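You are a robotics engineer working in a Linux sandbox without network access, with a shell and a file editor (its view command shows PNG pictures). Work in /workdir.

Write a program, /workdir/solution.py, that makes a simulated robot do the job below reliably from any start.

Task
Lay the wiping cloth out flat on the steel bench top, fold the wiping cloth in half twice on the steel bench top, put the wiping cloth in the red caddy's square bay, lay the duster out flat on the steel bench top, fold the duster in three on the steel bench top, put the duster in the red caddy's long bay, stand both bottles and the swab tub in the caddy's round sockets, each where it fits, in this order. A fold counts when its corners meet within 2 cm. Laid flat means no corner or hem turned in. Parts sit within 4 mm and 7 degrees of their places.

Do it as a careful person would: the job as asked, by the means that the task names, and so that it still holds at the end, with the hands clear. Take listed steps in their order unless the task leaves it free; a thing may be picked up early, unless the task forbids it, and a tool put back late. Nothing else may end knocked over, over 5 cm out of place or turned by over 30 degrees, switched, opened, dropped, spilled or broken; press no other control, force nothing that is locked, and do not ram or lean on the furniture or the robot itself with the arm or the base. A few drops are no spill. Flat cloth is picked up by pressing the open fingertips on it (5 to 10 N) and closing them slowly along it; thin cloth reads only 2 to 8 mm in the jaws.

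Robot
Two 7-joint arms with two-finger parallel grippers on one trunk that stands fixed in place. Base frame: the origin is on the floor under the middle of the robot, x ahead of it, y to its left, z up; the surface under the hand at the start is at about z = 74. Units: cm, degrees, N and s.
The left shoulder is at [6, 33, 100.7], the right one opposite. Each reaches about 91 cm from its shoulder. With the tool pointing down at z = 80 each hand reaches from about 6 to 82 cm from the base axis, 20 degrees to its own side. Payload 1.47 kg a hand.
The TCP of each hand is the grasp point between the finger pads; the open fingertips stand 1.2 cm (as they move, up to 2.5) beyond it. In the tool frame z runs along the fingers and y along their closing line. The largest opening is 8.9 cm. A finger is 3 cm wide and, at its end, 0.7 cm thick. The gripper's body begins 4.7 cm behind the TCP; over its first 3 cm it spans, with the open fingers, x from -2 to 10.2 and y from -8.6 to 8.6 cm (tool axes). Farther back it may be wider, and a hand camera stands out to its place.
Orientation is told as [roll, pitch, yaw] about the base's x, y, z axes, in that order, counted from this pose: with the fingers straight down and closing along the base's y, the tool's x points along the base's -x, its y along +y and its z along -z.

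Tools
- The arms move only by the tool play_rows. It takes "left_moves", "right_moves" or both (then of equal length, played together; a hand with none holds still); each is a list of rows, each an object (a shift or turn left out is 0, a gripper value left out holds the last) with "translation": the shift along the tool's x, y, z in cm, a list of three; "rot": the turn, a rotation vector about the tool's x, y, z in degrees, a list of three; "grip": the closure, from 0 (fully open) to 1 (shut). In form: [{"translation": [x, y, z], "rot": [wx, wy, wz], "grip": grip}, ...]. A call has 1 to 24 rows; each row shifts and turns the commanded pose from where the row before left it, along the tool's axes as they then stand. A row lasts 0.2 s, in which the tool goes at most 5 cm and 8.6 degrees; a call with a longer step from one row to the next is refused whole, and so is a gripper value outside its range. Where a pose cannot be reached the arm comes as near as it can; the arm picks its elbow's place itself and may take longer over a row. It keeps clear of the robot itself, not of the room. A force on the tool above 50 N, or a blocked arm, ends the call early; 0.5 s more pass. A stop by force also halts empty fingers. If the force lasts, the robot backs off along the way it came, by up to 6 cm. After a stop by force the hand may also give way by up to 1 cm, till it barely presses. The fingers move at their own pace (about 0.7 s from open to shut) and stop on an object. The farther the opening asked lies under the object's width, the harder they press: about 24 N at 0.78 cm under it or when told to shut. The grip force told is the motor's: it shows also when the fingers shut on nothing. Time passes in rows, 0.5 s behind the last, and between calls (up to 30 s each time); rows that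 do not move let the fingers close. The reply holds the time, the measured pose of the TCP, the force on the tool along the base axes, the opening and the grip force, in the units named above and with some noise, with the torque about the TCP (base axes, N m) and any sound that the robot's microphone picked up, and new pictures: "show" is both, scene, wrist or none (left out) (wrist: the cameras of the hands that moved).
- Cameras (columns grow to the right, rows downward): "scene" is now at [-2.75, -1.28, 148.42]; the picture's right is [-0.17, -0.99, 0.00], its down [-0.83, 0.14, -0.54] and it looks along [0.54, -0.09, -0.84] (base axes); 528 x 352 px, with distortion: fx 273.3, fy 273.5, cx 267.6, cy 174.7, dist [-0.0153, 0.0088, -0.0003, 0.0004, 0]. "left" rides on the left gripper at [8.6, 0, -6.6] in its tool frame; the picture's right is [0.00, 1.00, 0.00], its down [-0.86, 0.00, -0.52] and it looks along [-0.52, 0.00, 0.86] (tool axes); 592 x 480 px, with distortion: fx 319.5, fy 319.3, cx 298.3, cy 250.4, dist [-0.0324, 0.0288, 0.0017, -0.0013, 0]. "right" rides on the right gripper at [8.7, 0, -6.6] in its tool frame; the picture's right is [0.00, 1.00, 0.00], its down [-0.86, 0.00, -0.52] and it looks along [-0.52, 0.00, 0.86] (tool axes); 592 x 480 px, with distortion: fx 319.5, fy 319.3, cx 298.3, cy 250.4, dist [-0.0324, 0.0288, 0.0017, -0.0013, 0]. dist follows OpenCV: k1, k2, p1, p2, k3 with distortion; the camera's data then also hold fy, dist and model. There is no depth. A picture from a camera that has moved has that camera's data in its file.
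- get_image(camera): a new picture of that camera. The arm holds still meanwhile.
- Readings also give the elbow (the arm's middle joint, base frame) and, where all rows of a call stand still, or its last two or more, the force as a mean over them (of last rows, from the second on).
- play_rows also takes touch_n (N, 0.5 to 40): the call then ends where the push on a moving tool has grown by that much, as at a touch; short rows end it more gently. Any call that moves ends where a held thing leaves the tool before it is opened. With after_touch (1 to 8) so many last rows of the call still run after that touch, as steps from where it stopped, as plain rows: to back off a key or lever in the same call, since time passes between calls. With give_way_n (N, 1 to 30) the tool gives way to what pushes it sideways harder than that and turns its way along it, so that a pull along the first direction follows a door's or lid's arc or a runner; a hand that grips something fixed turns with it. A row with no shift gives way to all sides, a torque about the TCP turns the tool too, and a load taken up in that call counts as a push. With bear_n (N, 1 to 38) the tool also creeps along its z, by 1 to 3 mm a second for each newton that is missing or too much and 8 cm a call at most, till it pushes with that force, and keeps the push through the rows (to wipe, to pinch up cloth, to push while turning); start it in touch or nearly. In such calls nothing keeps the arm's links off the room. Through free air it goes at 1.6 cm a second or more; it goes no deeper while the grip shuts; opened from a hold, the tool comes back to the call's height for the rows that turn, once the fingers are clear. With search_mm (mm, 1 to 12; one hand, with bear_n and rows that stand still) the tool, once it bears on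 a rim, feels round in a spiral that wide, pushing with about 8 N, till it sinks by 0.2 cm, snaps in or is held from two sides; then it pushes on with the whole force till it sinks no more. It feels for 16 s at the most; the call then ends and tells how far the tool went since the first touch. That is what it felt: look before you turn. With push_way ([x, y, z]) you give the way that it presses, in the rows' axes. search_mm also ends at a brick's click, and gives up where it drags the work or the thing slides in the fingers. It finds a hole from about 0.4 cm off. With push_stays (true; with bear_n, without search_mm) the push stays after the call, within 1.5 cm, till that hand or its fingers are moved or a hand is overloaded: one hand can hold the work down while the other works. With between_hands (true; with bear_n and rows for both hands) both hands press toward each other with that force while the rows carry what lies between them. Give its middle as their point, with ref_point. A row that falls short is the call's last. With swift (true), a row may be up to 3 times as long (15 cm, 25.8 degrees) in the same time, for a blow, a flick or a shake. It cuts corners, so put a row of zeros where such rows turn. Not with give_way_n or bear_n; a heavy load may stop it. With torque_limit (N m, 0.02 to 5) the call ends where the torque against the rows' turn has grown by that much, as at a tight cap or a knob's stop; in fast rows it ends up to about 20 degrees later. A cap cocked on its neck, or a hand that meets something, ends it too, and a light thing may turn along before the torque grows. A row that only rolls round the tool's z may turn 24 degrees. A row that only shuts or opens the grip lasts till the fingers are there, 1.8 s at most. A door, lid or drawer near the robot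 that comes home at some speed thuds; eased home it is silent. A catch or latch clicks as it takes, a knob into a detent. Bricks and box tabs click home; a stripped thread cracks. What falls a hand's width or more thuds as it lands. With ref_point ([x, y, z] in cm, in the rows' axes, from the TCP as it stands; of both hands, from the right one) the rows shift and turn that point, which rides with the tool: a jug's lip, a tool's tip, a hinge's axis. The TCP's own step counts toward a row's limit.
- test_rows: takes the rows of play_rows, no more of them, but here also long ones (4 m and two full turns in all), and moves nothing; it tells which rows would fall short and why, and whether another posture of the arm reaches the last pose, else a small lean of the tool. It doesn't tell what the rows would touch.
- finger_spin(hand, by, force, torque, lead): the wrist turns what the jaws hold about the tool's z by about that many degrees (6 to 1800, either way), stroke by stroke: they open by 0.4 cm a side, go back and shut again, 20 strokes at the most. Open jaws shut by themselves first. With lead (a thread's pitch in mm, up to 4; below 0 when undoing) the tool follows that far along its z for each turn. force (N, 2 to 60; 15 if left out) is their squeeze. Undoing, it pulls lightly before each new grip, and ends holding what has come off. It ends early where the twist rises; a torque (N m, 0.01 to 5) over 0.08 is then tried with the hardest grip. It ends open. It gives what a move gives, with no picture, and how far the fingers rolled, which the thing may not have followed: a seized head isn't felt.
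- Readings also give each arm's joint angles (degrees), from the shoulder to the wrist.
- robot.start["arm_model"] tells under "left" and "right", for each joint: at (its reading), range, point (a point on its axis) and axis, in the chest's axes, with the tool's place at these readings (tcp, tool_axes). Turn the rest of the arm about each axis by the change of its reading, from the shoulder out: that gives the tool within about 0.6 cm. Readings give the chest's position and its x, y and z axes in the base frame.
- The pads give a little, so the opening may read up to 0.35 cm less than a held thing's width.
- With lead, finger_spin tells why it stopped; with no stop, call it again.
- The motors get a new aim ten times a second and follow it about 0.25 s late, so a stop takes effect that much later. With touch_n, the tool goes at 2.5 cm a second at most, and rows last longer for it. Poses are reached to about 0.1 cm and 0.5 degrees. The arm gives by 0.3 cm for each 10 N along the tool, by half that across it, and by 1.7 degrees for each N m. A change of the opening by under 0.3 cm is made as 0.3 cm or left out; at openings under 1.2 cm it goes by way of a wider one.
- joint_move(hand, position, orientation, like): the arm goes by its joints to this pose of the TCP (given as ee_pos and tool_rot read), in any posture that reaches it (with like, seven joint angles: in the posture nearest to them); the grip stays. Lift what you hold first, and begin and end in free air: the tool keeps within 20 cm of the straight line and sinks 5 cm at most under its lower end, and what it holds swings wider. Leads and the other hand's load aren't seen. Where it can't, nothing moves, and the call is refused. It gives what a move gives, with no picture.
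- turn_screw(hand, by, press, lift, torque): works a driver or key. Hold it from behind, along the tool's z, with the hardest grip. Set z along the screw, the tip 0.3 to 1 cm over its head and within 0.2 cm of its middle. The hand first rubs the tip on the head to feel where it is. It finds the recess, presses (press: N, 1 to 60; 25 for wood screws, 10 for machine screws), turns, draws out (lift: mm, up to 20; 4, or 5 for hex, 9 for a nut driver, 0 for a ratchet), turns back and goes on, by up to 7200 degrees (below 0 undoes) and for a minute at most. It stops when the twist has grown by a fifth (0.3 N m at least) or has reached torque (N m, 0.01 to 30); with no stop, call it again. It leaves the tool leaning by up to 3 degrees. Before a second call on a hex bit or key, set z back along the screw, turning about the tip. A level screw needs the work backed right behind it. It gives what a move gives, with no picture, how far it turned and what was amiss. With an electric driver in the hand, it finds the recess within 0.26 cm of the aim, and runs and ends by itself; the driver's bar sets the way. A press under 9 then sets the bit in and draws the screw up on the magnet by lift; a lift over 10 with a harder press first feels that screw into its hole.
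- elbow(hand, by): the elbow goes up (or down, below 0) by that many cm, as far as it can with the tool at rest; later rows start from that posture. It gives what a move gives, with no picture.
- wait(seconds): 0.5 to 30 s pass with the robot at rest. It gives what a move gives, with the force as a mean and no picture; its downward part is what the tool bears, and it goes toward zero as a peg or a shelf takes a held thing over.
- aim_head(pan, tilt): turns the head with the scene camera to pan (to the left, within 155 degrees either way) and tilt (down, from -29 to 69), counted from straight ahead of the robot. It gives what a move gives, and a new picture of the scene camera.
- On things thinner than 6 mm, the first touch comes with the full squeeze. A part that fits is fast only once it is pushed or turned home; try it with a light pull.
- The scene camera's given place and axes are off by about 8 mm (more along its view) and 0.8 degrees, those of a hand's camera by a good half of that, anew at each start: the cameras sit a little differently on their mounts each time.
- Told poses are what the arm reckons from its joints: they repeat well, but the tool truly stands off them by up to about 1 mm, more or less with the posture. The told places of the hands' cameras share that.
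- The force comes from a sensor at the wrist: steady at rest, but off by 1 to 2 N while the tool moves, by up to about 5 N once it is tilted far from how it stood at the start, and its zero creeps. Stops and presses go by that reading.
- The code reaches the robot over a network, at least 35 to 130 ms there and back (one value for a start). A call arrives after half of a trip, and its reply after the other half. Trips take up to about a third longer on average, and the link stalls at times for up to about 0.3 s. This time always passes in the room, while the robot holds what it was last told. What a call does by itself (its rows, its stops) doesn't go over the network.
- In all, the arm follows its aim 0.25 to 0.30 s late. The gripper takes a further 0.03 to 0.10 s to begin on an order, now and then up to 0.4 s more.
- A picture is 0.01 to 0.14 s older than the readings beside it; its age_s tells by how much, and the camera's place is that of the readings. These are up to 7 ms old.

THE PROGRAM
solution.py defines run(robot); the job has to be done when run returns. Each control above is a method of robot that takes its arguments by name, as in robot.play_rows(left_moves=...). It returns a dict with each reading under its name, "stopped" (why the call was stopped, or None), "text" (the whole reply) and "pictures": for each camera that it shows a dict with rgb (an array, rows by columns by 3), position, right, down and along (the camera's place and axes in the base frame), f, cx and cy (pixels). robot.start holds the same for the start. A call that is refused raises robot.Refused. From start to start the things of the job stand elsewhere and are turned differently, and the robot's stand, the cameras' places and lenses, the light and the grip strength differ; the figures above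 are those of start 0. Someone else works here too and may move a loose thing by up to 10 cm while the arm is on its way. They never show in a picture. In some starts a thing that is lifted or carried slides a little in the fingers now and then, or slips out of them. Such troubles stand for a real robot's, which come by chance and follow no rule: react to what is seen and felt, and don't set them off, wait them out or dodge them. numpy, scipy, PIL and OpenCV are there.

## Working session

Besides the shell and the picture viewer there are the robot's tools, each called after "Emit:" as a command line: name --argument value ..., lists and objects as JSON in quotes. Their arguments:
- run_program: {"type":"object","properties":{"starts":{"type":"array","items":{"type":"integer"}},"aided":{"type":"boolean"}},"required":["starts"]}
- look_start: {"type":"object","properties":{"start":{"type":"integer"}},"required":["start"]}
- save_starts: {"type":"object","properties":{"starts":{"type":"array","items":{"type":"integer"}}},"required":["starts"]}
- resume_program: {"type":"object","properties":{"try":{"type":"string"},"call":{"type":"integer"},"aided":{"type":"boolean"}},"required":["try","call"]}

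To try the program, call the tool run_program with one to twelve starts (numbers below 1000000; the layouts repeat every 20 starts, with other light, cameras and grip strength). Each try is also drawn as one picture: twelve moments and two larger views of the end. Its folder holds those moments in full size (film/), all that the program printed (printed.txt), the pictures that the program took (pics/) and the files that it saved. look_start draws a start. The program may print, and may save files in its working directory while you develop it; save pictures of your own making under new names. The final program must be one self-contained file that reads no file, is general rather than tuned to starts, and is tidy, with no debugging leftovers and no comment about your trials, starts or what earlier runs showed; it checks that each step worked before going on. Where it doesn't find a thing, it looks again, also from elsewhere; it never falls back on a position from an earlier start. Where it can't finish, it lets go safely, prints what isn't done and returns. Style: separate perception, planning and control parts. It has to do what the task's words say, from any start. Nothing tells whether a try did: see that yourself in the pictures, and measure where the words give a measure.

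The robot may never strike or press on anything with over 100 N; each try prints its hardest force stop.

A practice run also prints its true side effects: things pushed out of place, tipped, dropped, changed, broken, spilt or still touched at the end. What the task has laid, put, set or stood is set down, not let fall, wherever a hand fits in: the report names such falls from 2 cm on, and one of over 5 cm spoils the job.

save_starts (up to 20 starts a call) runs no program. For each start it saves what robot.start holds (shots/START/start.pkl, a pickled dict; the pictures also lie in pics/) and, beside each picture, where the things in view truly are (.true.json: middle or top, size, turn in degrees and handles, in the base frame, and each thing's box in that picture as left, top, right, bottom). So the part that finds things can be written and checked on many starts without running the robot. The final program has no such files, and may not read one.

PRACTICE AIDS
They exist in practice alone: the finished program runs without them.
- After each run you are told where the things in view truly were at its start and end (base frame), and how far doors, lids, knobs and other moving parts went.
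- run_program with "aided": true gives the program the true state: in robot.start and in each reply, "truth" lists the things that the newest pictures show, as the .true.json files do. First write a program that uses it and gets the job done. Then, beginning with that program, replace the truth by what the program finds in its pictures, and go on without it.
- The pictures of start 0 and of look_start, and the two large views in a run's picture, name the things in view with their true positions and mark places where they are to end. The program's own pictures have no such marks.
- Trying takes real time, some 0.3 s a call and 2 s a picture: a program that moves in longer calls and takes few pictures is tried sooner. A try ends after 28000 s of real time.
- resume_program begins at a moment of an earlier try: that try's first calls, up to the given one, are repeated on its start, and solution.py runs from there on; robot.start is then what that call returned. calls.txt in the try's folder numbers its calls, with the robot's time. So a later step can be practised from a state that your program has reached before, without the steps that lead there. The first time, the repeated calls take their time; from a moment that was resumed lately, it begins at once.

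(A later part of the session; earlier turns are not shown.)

Emit:
run_program --starts '[0,1,2,3,4,6,7,8,13,14,15,16]' --aided true

```text
start 0: the program ran to its end; ended at 494 s after 230 calls; force stops 0; side effects: none; picture: runs/027_start0/film.png
truly, at the start (base frame, cm): wiping cloth middle [32.4, 20.4, 75.8], its own corners [[28.6, 28.5, 74.2], [30.3, 18.9, 74.1], [39.1, 6.9, 74.1], [39.1, 27.9, 74.1]], 34% lying open; steel bench top top [56.0, -10.0, 74.0], turned -90.0 degrees; red caddy's square bay top [34.4, -38.0, 74.4], turned -90.0 degrees; duster middle [56.7, 19.1, 75.8], its own corners [[55.7, 29.6, 74.5], [56.5, 20.4, 74.1], [58.2, 7.1, 74.1], [54.9, 22.5, 77.9]], 24% lying open; red caddy's long bay top [40.5, -54.1, 74.4], turned -90.0 degrees; degreaser bottle middle [67.1, -54.5, 79.8], turned -174.0 degrees; swab tub middle [69.4, -25.1, 77.8], turned 173.0 degrees; primer bottle middle [79.9, -36.3, 79.0], turned -106.0 degrees; caddy middle [40.5, -44.5, 75.5], turned -90.0 degrees
truly, at the end (base frame, cm): wiping cloth middle [35.2, 31.2, 74.9], its own corners [[24.1, 30.1, 74.1], [31.6, 21.2, 74.1], [52.5, 22.4, 74.1], [40.5, 49.6, 74.1]], 68% lying open; red caddy's square bay top [34.4, -38.0, 74.4], turned -90.0 degrees; duster middle [43.3, 2.0, 74.2], its own corners [[26.5, 9.8, 74.1], [48.8, 13.7, 74.1], [60.1, -5.7, 75.1], [36.9, -11.3, 74.7]], 97% lying open; red caddy's long bay top [40.5, -54.1, 74.4], turned -90.0 degrees; swab tub middle [69.4, -25.1, 77.8], turned 173.0 degrees; primer bottle middle [79.9, -36.3, 79.0], turned -106.0 degrees

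start 1: the program ran to its end; ended at 432 s after 200 calls; force stops 0; side effects: wc duster is still touched; picture: runs/027_start1/film.png
truly, at the start (base frame, cm): wiping cloth middle [31.9, 41.5, 75.7], its own corners [[30.4, 50.2, 74.1], [28.0, 41.1, 74.1], [34.7, 30.1, 74.1], [44.9, 46.2, 74.1]], 35% lying open; steel bench top top [56.0, 10.0, 74.0], turned -90.0 degrees; red caddy's square bay top [34.4, -18.0, 74.4], turned -90.0 degrees; duster middle [57.6, 39.7, 76.0], its own corners [[57.4, 48.3, 74.3], [57.0, 40.3, 74.1], [58.4, 28.7, 74.1], [58.3, 43.8, 77.0]], 21% lying open; red caddy's long bay top [40.5, -34.1, 74.4], turned -90.0 degrees; degreaser bottle middle [64.6, -10.3, 79.8], turned -61.0 degrees; swab tub middle [71.3, -32.7, 77.8], turned 142.0 degrees; primer bottle middle [74.4, -11.6, 79.0], turned 49.0 degrees
truly, at the end (base frame, cm): wiping cloth middle [32.5, 58.2, 74.9], its own corners [[33.5, 70.6, 74.1], [29.0, 60.3, 74.1], [24.5, 41.4, 74.1], [48.7, 55.5, 74.1]], 55% lying open; steel bench top top [56.0, 10.0, 74.0], turned -90.0 degrees; red caddy's square bay top [34.1, -19.3, 74.4], turned -89.0 degrees; duster middle [45.7, 17.6, 87.8], its own corners [[49.4, 3.7, 93.8], [46.5, 17.9, 78.1], [40.9, 29.8, 95.7], [50.9, 20.3, 79.0]], 31% lying open; red caddy's long bay top [40.4, -35.3, 74.4], turned -89.0 degrees; degreaser bottle middle [64.6, -10.3, 79.8], turned -61.0 degrees; swab tub middle [71.3, -32.7, 77.8], turned 142.0 degrees; primer bottle middle [74.4, -11.6, 79.0], turned 49.0 degrees; caddy middle [40.3, -25.8, 75.5], turned -89.0 degrees

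start 2: the program ran to its end; ended at 456 s after 211 calls; force stops 0; side effects: none; picture: runs/027_start2/film.png
truly, at the start (base frame, cm): wiping cloth middle [30.7, 49.4, 75.6], its own corners [[30.5, 57.6, 74.1], [30.5, 49.3, 74.1], [34.3, 38.5, 74.1], [41.5, 54.3, 74.1]], 36% lying open; steel bench top top [56.0, 20.0, 74.0], turned -90.0 degrees; red caddy's square bay top [34.4, -8.0, 74.4], turned -90.0 degrees; duster middle [55.8, 49.6, 75.7], its own corners [[57.7, 58.6, 74.4], [56.5, 50.8, 74.1], [52.8, 38.2, 74.1], [56.4, 52.6, 79.0]], 23% lying open; red caddy's long bay top [40.5, -24.1, 74.4], turned -90.0 degrees; degreaser bottle middle [68.8, -0.8, 79.8], turned -53.0 degrees; swab tub middle [67.6, -21.6, 77.8], turned 80.0 degrees; primer bottle middle [53.3, -38.3, 79.0], turned -143.0 degrees
truly, at the end (base frame, cm): wiping cloth middle [33.2, 73.9, 74.8], its own corners [[35.1, 85.4, 74.1], [34.1, 74.7, 74.1], [23.5, 58.7, 74.1], [49.0, 69.2, 74.1]], 53% lying open; steel bench top top [56.0, 20.0, 74.0], turned -90.0 degrees; red caddy's square bay top [34.4, -8.0, 74.4], turned -90.0 degrees; duster middle [46.9, 33.1, 74.2], its own corners [[63.4, 25.1, 74.7], [40.4, 19.0, 74.1], [30.2, 41.3, 74.6], [53.1, 45.7, 74.1]], 95% lying open; red caddy's long bay top [40.5, -24.1, 74.4], turned -90.0 degrees; swab tub middle [67.6, -21.6, 77.8], turned 80.0 degrees; caddy middle [40.5, -14.5, 75.5], turned -90.0 degrees

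start 3: the program ran to its end; ended at 270 s after 133 calls; force stops 1, the hardest at 54 N; side effects: none; picture: runs/027_start3/film.png
truly, at the start (base frame, cm): wiping cloth middle [32.1, 29.5, 75.6], its own corners [[29.8, 38.1, 74.1], [27.4, 27.8, 74.1], [32.5, 15.9, 74.1], [43.6, 35.8, 74.1]], 34% lying open; steel bench top top [56.0, 0.0, 74.0], turned -90.0 degrees; red caddy's square bay top [34.4, -28.0, 74.4], turned -90.0 degrees; duster middle [55.9, 25.1, 75.8], its own corners [[54.3, 34.2, 74.5], [55.4, 25.6, 74.1], [55.7, 14.0, 74.1], [56.5, 29.2, 77.5]], 21% lying open; red caddy's long bay top [40.5, -44.1, 74.4], turned -90.0 degrees; degreaser bottle middle [70.7, -11.7, 79.8], turned 52.0 degrees; swab tub middle [71.8, -37.6, 77.8], turned 20.0 degrees; primer bottle middle [70.4, -48.1, 79.0], turned -56.0 degrees; caddy middle [40.5, -34.5, 75.5], turned -90.0 degrees
truly, at the end (base frame, cm): wiping cloth middle [31.8, 49.9, 75.0], its own corners [[27.7, 53.9, 74.1], [25.8, 45.7, 74.1], [37.6, 31.9, 74.1], [45.1, 60.4, 74.1]], 54% lying open; steel bench top top [56.0, 0.0, 74.0], turned -90.0 degrees; red caddy's square bay top [34.4, -27.9, 74.4], turned -90.0 degrees; duster middle [41.5, -38.6, 76.3], its own corners [[29.9, -34.5, 76.7], [54.4, -38.1, 76.4], [54.5, -35.2, 74.8], [32.1, -40.9, 74.5]], 33% lying open; red caddy's long bay top [40.5, -44.0, 74.4], turned -90.0 degrees; degreaser bottle middle [70.7, -11.7, 79.8], turned 52.0 degrees; swab tub middle [71.8, -37.6, 77.8], turned 20.0 degrees; primer bottle middle [70.4, -48.1, 79.0], turned -56.0 degrees; caddy middle [40.5, -34.5, 75.5], turned -90.0 degrees

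start 4: the program ran to its end; ended at 325 s after 153 calls; force stops 0; side effects: none; picture: runs/027_start4/film.png
truly, at the start (base frame, cm): wiping cloth middle [32.8, 21.4, 75.6], its own corners [[32.2, 30.1, 74.1], [29.7, 20.4, 74.1], [36.2, 10.8, 74.1], [44.6, 25.3, 74.1]], 34% lying open; steel bench top top [56.0, -5.0, 74.0], turned -90.0 degrees; red caddy's square bay top [34.4, -33.0, 74.4], turned -90.0 degrees; duster middle [58.5, 25.3, 76.0], its own corners [[56.0, 34.2, 74.4], [58.0, 25.7, 74.1], [63.1, 16.2, 74.1], [58.7, 27.8, 77.8]], 21% lying open; red caddy's long bay top [40.5, -49.1, 74.4], turned -90.0 degrees; degreaser bottle middle [65.6, -42.7, 79.8], turned 15.0 degrees; swab tub middle [69.0, -20.7, 77.8], turned 69.0 degrees; primer bottle middle [77.8, -24.5, 79.0], turned 47.0 degrees; caddy middle [40.5, -39.5, 75.5], turned -90.0 degrees
truly, at the end (base frame, cm): wiping cloth middle [32.9, 45.2, 74.9], its own corners [[34.2, 56.4, 74.1], [31.5, 45.4, 74.1], [23.5, 30.8, 74.1], [48.7, 41.4, 74.1]], 51% lying open; steel bench top top [56.0, -5.0, 74.0], turned -90.0 degrees; red caddy's square bay top [34.4, -33.0, 74.4], turned -90.0 degrees; duster middle [40.8, -49.9, 75.0], its own corners [[28.7, -43.7, 75.8], [53.5, -48.1, 74.6], [53.2, -54.7, 75.7], [27.9, -53.1, 74.5]], 35% lying open; red caddy's long bay top [40.5, -49.1, 74.4], turned -90.0 degrees; degreaser bottle middle [65.6, -42.7, 79.8], turned 15.0 degrees; swab tub middle [69.0, -20.7, 77.8], turned 69.0 degrees; primer bottle middle [77.8, -24.5, 79.0], turned 47.0 degrees; caddy middle [40.5, -39.5, 75.5], turned -90.0 degrees

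start 6: the program ran to its end; ended at 383 s after 186 calls; force stops 0; side effects: none; picture: runs/027_start6/film.png
truly, at the start (base frame, cm): wiping cloth middle [38.0, 18.5, 75.7], its own corners [[35.0, 26.6, 74.1], [35.2, 17.2, 74.1], [42.5, 8.4, 74.1], [50.5, 24.4, 74.1]], 34% lying open; steel bench top top [61.0, -5.0, 74.0], turned -90.0 degrees; red caddy's square bay top [39.4, -33.0, 74.4], turned -90.0 degrees; duster middle [61.1, 17.4, 75.9], its own corners [[65.5, 25.9, 74.5], [61.7, 17.6, 74.1], [58.6, 7.8, 74.1], [61.7, 20.0, 79.5]], 21% lying open; red caddy's long bay top [45.5, -49.1, 74.4], turned -90.0 degrees; degreaser bottle middle [72.3, -29.5, 79.8], turned 176.0 degrees; swab tub middle [69.2, -13.2, 77.8], turned 158.0 degrees; primer bottle middle [72.5, -40.7, 79.0], turned 174.0 degrees; caddy middle [45.5, -39.5, 75.5], turned -90.0 degrees
truly, at the end (base frame, cm): wiping cloth middle [36.7, 42.7, 74.8], its own corners [[34.9, 55.4, 74.1], [34.0, 43.6, 74.1], [31.9, 25.0, 74.1], [52.9, 42.6, 74.1]], 53% lying open; steel bench top top [61.0, -5.0, 74.0], turned -90.0 degrees; red caddy's square bay top [39.4, -33.0, 74.4], turned -90.0 degrees; duster middle [47.1, -49.0, 75.0], its own corners [[34.9, -45.0, 74.9], [40.2, -51.0, 74.5], [57.8, -53.5, 74.5], [59.8, -46.3, 75.6]], 33% lying open; red caddy's long bay top [45.5, -49.1, 74.4], turned -90.0 degrees; degreaser bottle middle [72.3, -29.5, 79.8], turned 176.0 degrees; swab tub middle [71.5, -14.2, 77.8], turned 158.0 degrees; primer bottle middle [72.5, -40.7, 79.0], turned 174.0 degrees; caddy middle [45.5, -39.5, 75.5], turned -90.0 degrees

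start 7: the program ran to its end; ended at 230 s after 113 calls; force stops 0; side effects: none; picture: runs/027_start7/film.png
truly, at the start (base frame, cm): wiping cloth middle [34.1, 28.5, 75.6], its own corners [[30.1, 36.5, 74.1], [30.6, 27.5, 74.1], [38.3, 17.5, 74.1], [44.2, 35.6, 74.1]], 37% lying open; steel bench top top [56.0, 0.0, 74.0], turned -90.0 degrees; red caddy's square bay top [34.4, -28.0, 74.4], turned -90.0 degrees; duster middle [61.0, 33.0, 75.9], its own corners [[59.3, 42.3, 74.4], [61.1, 33.0, 74.1], [60.6, 22.0, 74.1], [61.5, 35.7, 78.7]], 23% lying open; red caddy's long bay top [40.5, -44.1, 74.4], turned -90.0 degrees; degreaser bottle middle [66.4, -20.7, 79.8], turned 78.0 degrees; swab tub middle [63.3, -32.5, 77.8], turned -108.0 degrees; primer bottle middle [61.8, -48.9, 79.0], turned -147.0 degrees; caddy middle [40.5, -34.5, 75.5], turned -90.0 degrees
truly, at the end (base frame, cm): wiping cloth middle [32.9, 47.7, 74.8], its own corners [[31.1, 59.0, 74.1], [27.4, 46.2, 74.1], [28.8, 28.5, 74.1], [50.1, 48.6, 74.1]], 61% lying open; steel bench top top [56.0, 0.0, 74.0], turned -90.0 degrees; red caddy's square bay top [34.4, -28.0, 74.4], turned -90.0 degrees; duster middle [40.3, -44.8, 75.0], its own corners [[28.1, -39.9, 77.1], [53.0, -41.7, 75.0], [51.5, -49.8, 74.5], [28.1, -46.4, 74.7]], 33% lying open; red caddy's long bay top [40.5, -44.1, 74.4], turned -90.0 degrees; degreaser bottle middle [66.4, -20.7, 79.8], turned 78.0 degrees; swab tub middle [63.3, -32.5, 77.8], turned -108.0 degrees; primer bottle middle [61.8, -48.9, 79.0], turned -147.0 degrees; caddy middle [40.5, -34.5, 75.5], turned -90.0 degrees

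start 8: the program ran to its end; ended at 454 s after 215 calls; force stops 0; side effects: none; picture: runs/027_start8/film.png
truly, at the start (base frame, cm): wiping cloth middle [31.7, 26.9, 75.9], its own corners [[30.5, 35.7, 74.1], [30.3, 26.2, 74.1], [34.8, 16.7, 74.1], [42.2, 31.1, 74.1]], 31% lying open; steel bench top top [56.0, 0.0, 74.0], turned -90.0 degrees; red caddy's square bay top [34.4, -28.0, 74.4], turned -90.0 degrees; duster middle [54.0, 24.2, 75.9], its own corners [[55.7, 33.5, 74.4], [53.5, 24.9, 74.2], [55.0, 13.9, 74.1], [54.6, 27.2, 78.1]], 22% lying open; red caddy's long bay top [40.5, -44.1, 74.4], turned -90.0 degrees; degreaser bottle middle [66.0, -45.6, 79.8], turned 165.0 degrees; swab tub middle [72.6, -22.2, 77.8], turned -99.0 degrees; primer bottle middle [81.6, -29.8, 79.0], turned -12.0 degrees; caddy middle [40.5, -34.5, 75.5], turned -90.0 degrees
truly, at the end (base frame, cm): wiping cloth middle [34.9, 48.4, 75.2], its own corners [[32.0, 52.9, 74.1], [33.7, 47.7, 74.1], [37.0, 30.0, 74.1], [46.2, 56.7, 74.1]], 50% lying open; red caddy's square bay top [34.4, -28.0, 74.4], turned -90.0 degrees; duster middle [43.7, 4.7, 74.2], its own corners [[28.1, 14.7, 74.9], [51.0, 17.2, 74.1], [59.2, -5.4, 74.9], [35.4, -8.1, 74.1]], 97% lying open; red caddy's long bay top [40.5, -44.1, 74.4], turned -90.0 degrees; swab tub middle [72.6, -22.2, 77.8], turned -99.0 degrees; primer bottle middle [81.6, -29.8, 79.0], turned -12.0 degrees

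start 13: the program ran to its end; ended at 496 s after 229 calls; force stops 0; side effects: wc duster is still touched; picture: runs/027_start13/film.png
truly, at the start (base frame, cm): wiping cloth middle [30.4, 34.8, 75.6], its own corners [[29.2, 43.5, 74.1], [25.8, 34.1, 74.1], [35.4, 24.5, 74.1], [43.5, 39.3, 74.1]], 37% lying open; steel bench top top [56.0, 10.0, 74.0], turned -90.0 degrees; red caddy's square bay top [34.4, -18.0, 74.4], turned -90.0 degrees; duster middle [56.4, 44.2, 75.8], its own corners [[61.9, 51.9, 74.5], [56.2, 44.8, 74.1], [51.5, 35.0, 74.1], [59.7, 47.0, 78.4]], 22% lying open; red caddy's long bay top [40.5, -34.1, 74.4], turned -90.0 degrees; degreaser bottle middle [71.7, -32.5, 79.8], turned 153.0 degrees; swab tub middle [71.8, -6.0, 77.8], turned -151.0 degrees; primer bottle middle [68.5, -23.3, 79.0], turned -180.0 degrees
truly, at the end (base frame, cm): wiping cloth middle [28.9, 59.6, 75.0], its own corners [[28.9, 72.0, 74.1], [26.3, 59.2, 74.1], [24.7, 41.9, 74.1], [43.2, 55.5, 74.1]], 50% lying open; steel bench top top [56.0, 10.0, 74.0], turned -90.0 degrees; red caddy's square bay top [34.4, -18.0, 74.4], turned -90.0 degrees; duster middle [45.6, 18.6, 74.3], its own corners [[60.2, 10.9, 74.7], [37.6, 3.7, 74.1], [28.9, 26.9, 74.8], [51.6, 31.5, 74.4]], 94% lying open; red caddy's long bay top [40.5, -34.1, 74.4], turned -90.0 degrees; degreaser bottle middle [71.7, -32.5, 79.8], turned 153.0 degrees; swab tub middle [71.8, -6.0, 77.8], turned -151.0 degrees; primer bottle middle [68.5, -23.3, 79.0], turned -180.0 degrees; caddy middle [40.5, -24.5, 75.5], turned -90.0 degrees

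start 14: the program ran to its end; ended at 319 s after 153 calls; force stops 0; side effects: none; picture: runs/027_start14/film.png
truly, at the start (base frame, cm): wiping cloth middle [32.6, 29.0, 75.6], its own corners [[32.1, 38.0, 74.1], [29.4, 28.9, 74.1], [36.0, 18.1, 74.2], [43.8, 33.3, 74.1]], 36% lying open; steel bench top top [56.0, 0.0, 74.0], turned -90.0 degrees; red caddy's square bay top [34.4, -28.0, 74.4], turned -90.0 degrees; duster middle [59.5, 29.9, 75.7], its own corners [[59.7, 39.9, 74.3], [58.7, 31.6, 74.2], [57.3, 18.5, 74.1], [59.7, 33.1, 77.6]], 22% lying open; red caddy's long bay top [40.5, -44.1, 74.4], turned -90.0 degrees; degreaser bottle middle [65.3, -48.3, 79.8], turned -27.0 degrees; swab tub middle [65.7, -19.2, 77.8], turned -65.0 degrees; primer bottle middle [75.1, -36.6, 79.0], turned -72.0 degrees; caddy middle [40.5, -34.5, 75.5], turned -90.0 degrees
truly, at the end (base frame, cm): wiping cloth middle [33.8, 51.1, 75.0], its own corners [[33.8, 61.7, 74.1], [31.5, 51.7, 74.1], [27.7, 35.2, 74.1], [46.9, 44.4, 74.1]], 46% lying open; steel bench top top [56.0, 0.0, 74.0], turned -90.0 degrees; red caddy's square bay top [34.4, -28.0, 74.4], turned -90.0 degrees; duster middle [41.1, -44.7, 75.1], its own corners [[30.0, -38.7, 74.5], [35.2, -48.0, 74.5], [51.7, -46.9, 74.5], [53.7, -43.5, 77.5]], 33% lying open; red caddy's long bay top [40.5, -44.1, 74.4], turned -90.0 degrees; degreaser bottle middle [65.3, -48.3, 79.8], turned -27.0 degrees; swab tub middle [65.7, -19.2, 77.8], turned -65.0 degrees; primer bottle middle [75.1, -36.6, 79.0], turned -72.0 degrees; caddy middle [40.5, -34.5, 75.5], turned -90.0 degrees

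start 15: the program ran to its end; ended at 495 s after 226 calls; force stops 0; side effects: none; picture: runs/027_start15/film.png
truly, at the start (base frame, cm): wiping cloth middle [42.0, 41.5, 75.5], its own corners [[41.5, 50.1, 74.1], [38.3, 40.8, 74.1], [39.2, 26.9, 74.1], [54.4, 43.9, 74.1]], 36% lying open; steel bench top top [66.0, 15.0, 74.0], turned -90.0 degrees; red caddy's square bay top [44.4, -12.9, 74.4], turned -90.0 degrees; duster middle [68.7, 40.3, 75.8], its own corners [[71.8, 49.1, 74.3], [68.8, 40.9, 74.1], [66.5, 29.9, 74.1], [70.5, 43.8, 77.5]], 22% lying open; red caddy's long bay top [50.5, -29.0, 74.4], turned -90.0 degrees; degreaser bottle middle [73.2, -32.6, 79.8], turned -39.0 degrees; swab tub middle [79.9, -0.6, 77.8], turned 35.0 degrees; primer bottle middle [72.6, -17.6, 79.0], turned 81.0 degrees; caddy middle [50.5, -19.5, 75.5], turned -90.0 degrees
truly, at the end (base frame, cm): wiping cloth middle [43.5, 65.5, 74.7], its own corners [[44.7, 76.6, 74.1], [40.7, 66.2, 74.1], [33.9, 51.3, 74.1], [58.7, 60.9, 74.1]], 50% lying open; steel bench top top [66.0, 15.0, 74.0], turned -90.0 degrees; red caddy's square bay top [44.4, -12.9, 74.4], turned -90.0 degrees; duster middle [52.2, 21.5, 74.2], its own corners [[43.6, 4.5, 74.2], [36.9, 29.2, 76.1], [60.3, 38.4, 74.7], [65.7, 14.6, 74.1]], 97% lying open; red caddy's long bay top [50.5, -29.0, 74.4], turned -90.0 degrees; degreaser bottle middle [73.2, -32.6, 79.8], turned -39.0 degrees; swab tub middle [79.9, -0.6, 77.8], turned 35.0 degrees; primer bottle middle [72.6, -17.6, 79.0], turned 81.0 degrees; caddy middle [50.5, -19.5, 75.5], turned -90.0 degrees

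start 16: the program ran to its end; ended at 430 s after 209 calls; force stops 0; side effects: none; picture: runs/027_start16/film.png
truly, at the start (base frame, cm): wiping cloth middle [39.5, 34.0, 75.8], its own corners [[36.9, 43.0, 74.1], [36.4, 33.5, 74.1], [43.3, 21.7, 74.1], [54.2, 36.7, 74.1]], 37% lying open; steel bench top top [61.0, 10.0, 74.0], turned -90.0 degrees; red caddy's square bay top [39.4, -18.0, 74.4], turned -90.0 degrees; duster middle [64.4, 35.7, 75.9], its own corners [[65.4, 44.9, 74.4], [63.6, 36.3, 74.1], [63.2, 25.4, 74.1], [65.6, 38.8, 78.4]], 21% lying open; red caddy's long bay top [45.5, -34.1, 74.4], turned -90.0 degrees; degreaser bottle middle [77.5, -3.4, 79.8], turned 164.0 degrees; swab tub middle [71.2, -22.8, 77.8], turned 136.0 degrees; primer bottle middle [72.0, -30.5, 79.0], turned 9.0 degrees; caddy middle [45.5, -24.5, 75.5], turned -90.0 degrees
truly, at the end (base frame, cm): wiping cloth middle [38.9, 55.8, 74.9], its own corners [[35.4, 58.4, 74.1], [34.1, 51.4, 74.1], [42.7, 37.2, 74.1], [54.0, 64.4, 74.1]], 59% lying open; red caddy's square bay top [39.4, -18.0, 74.4], turned -90.0 degrees; duster middle [46.7, 16.1, 74.2], its own corners [[30.0, 23.7, 74.3], [53.1, 30.1, 74.1], [63.7, 8.4, 74.8], [39.7, 0.9, 74.1]], 98% lying open; red caddy's long bay top [45.5, -34.1, 74.4], turned -90.0 degrees; degreaser bottle middle [77.5, -3.4, 79.8], turned 164.0 degrees
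```

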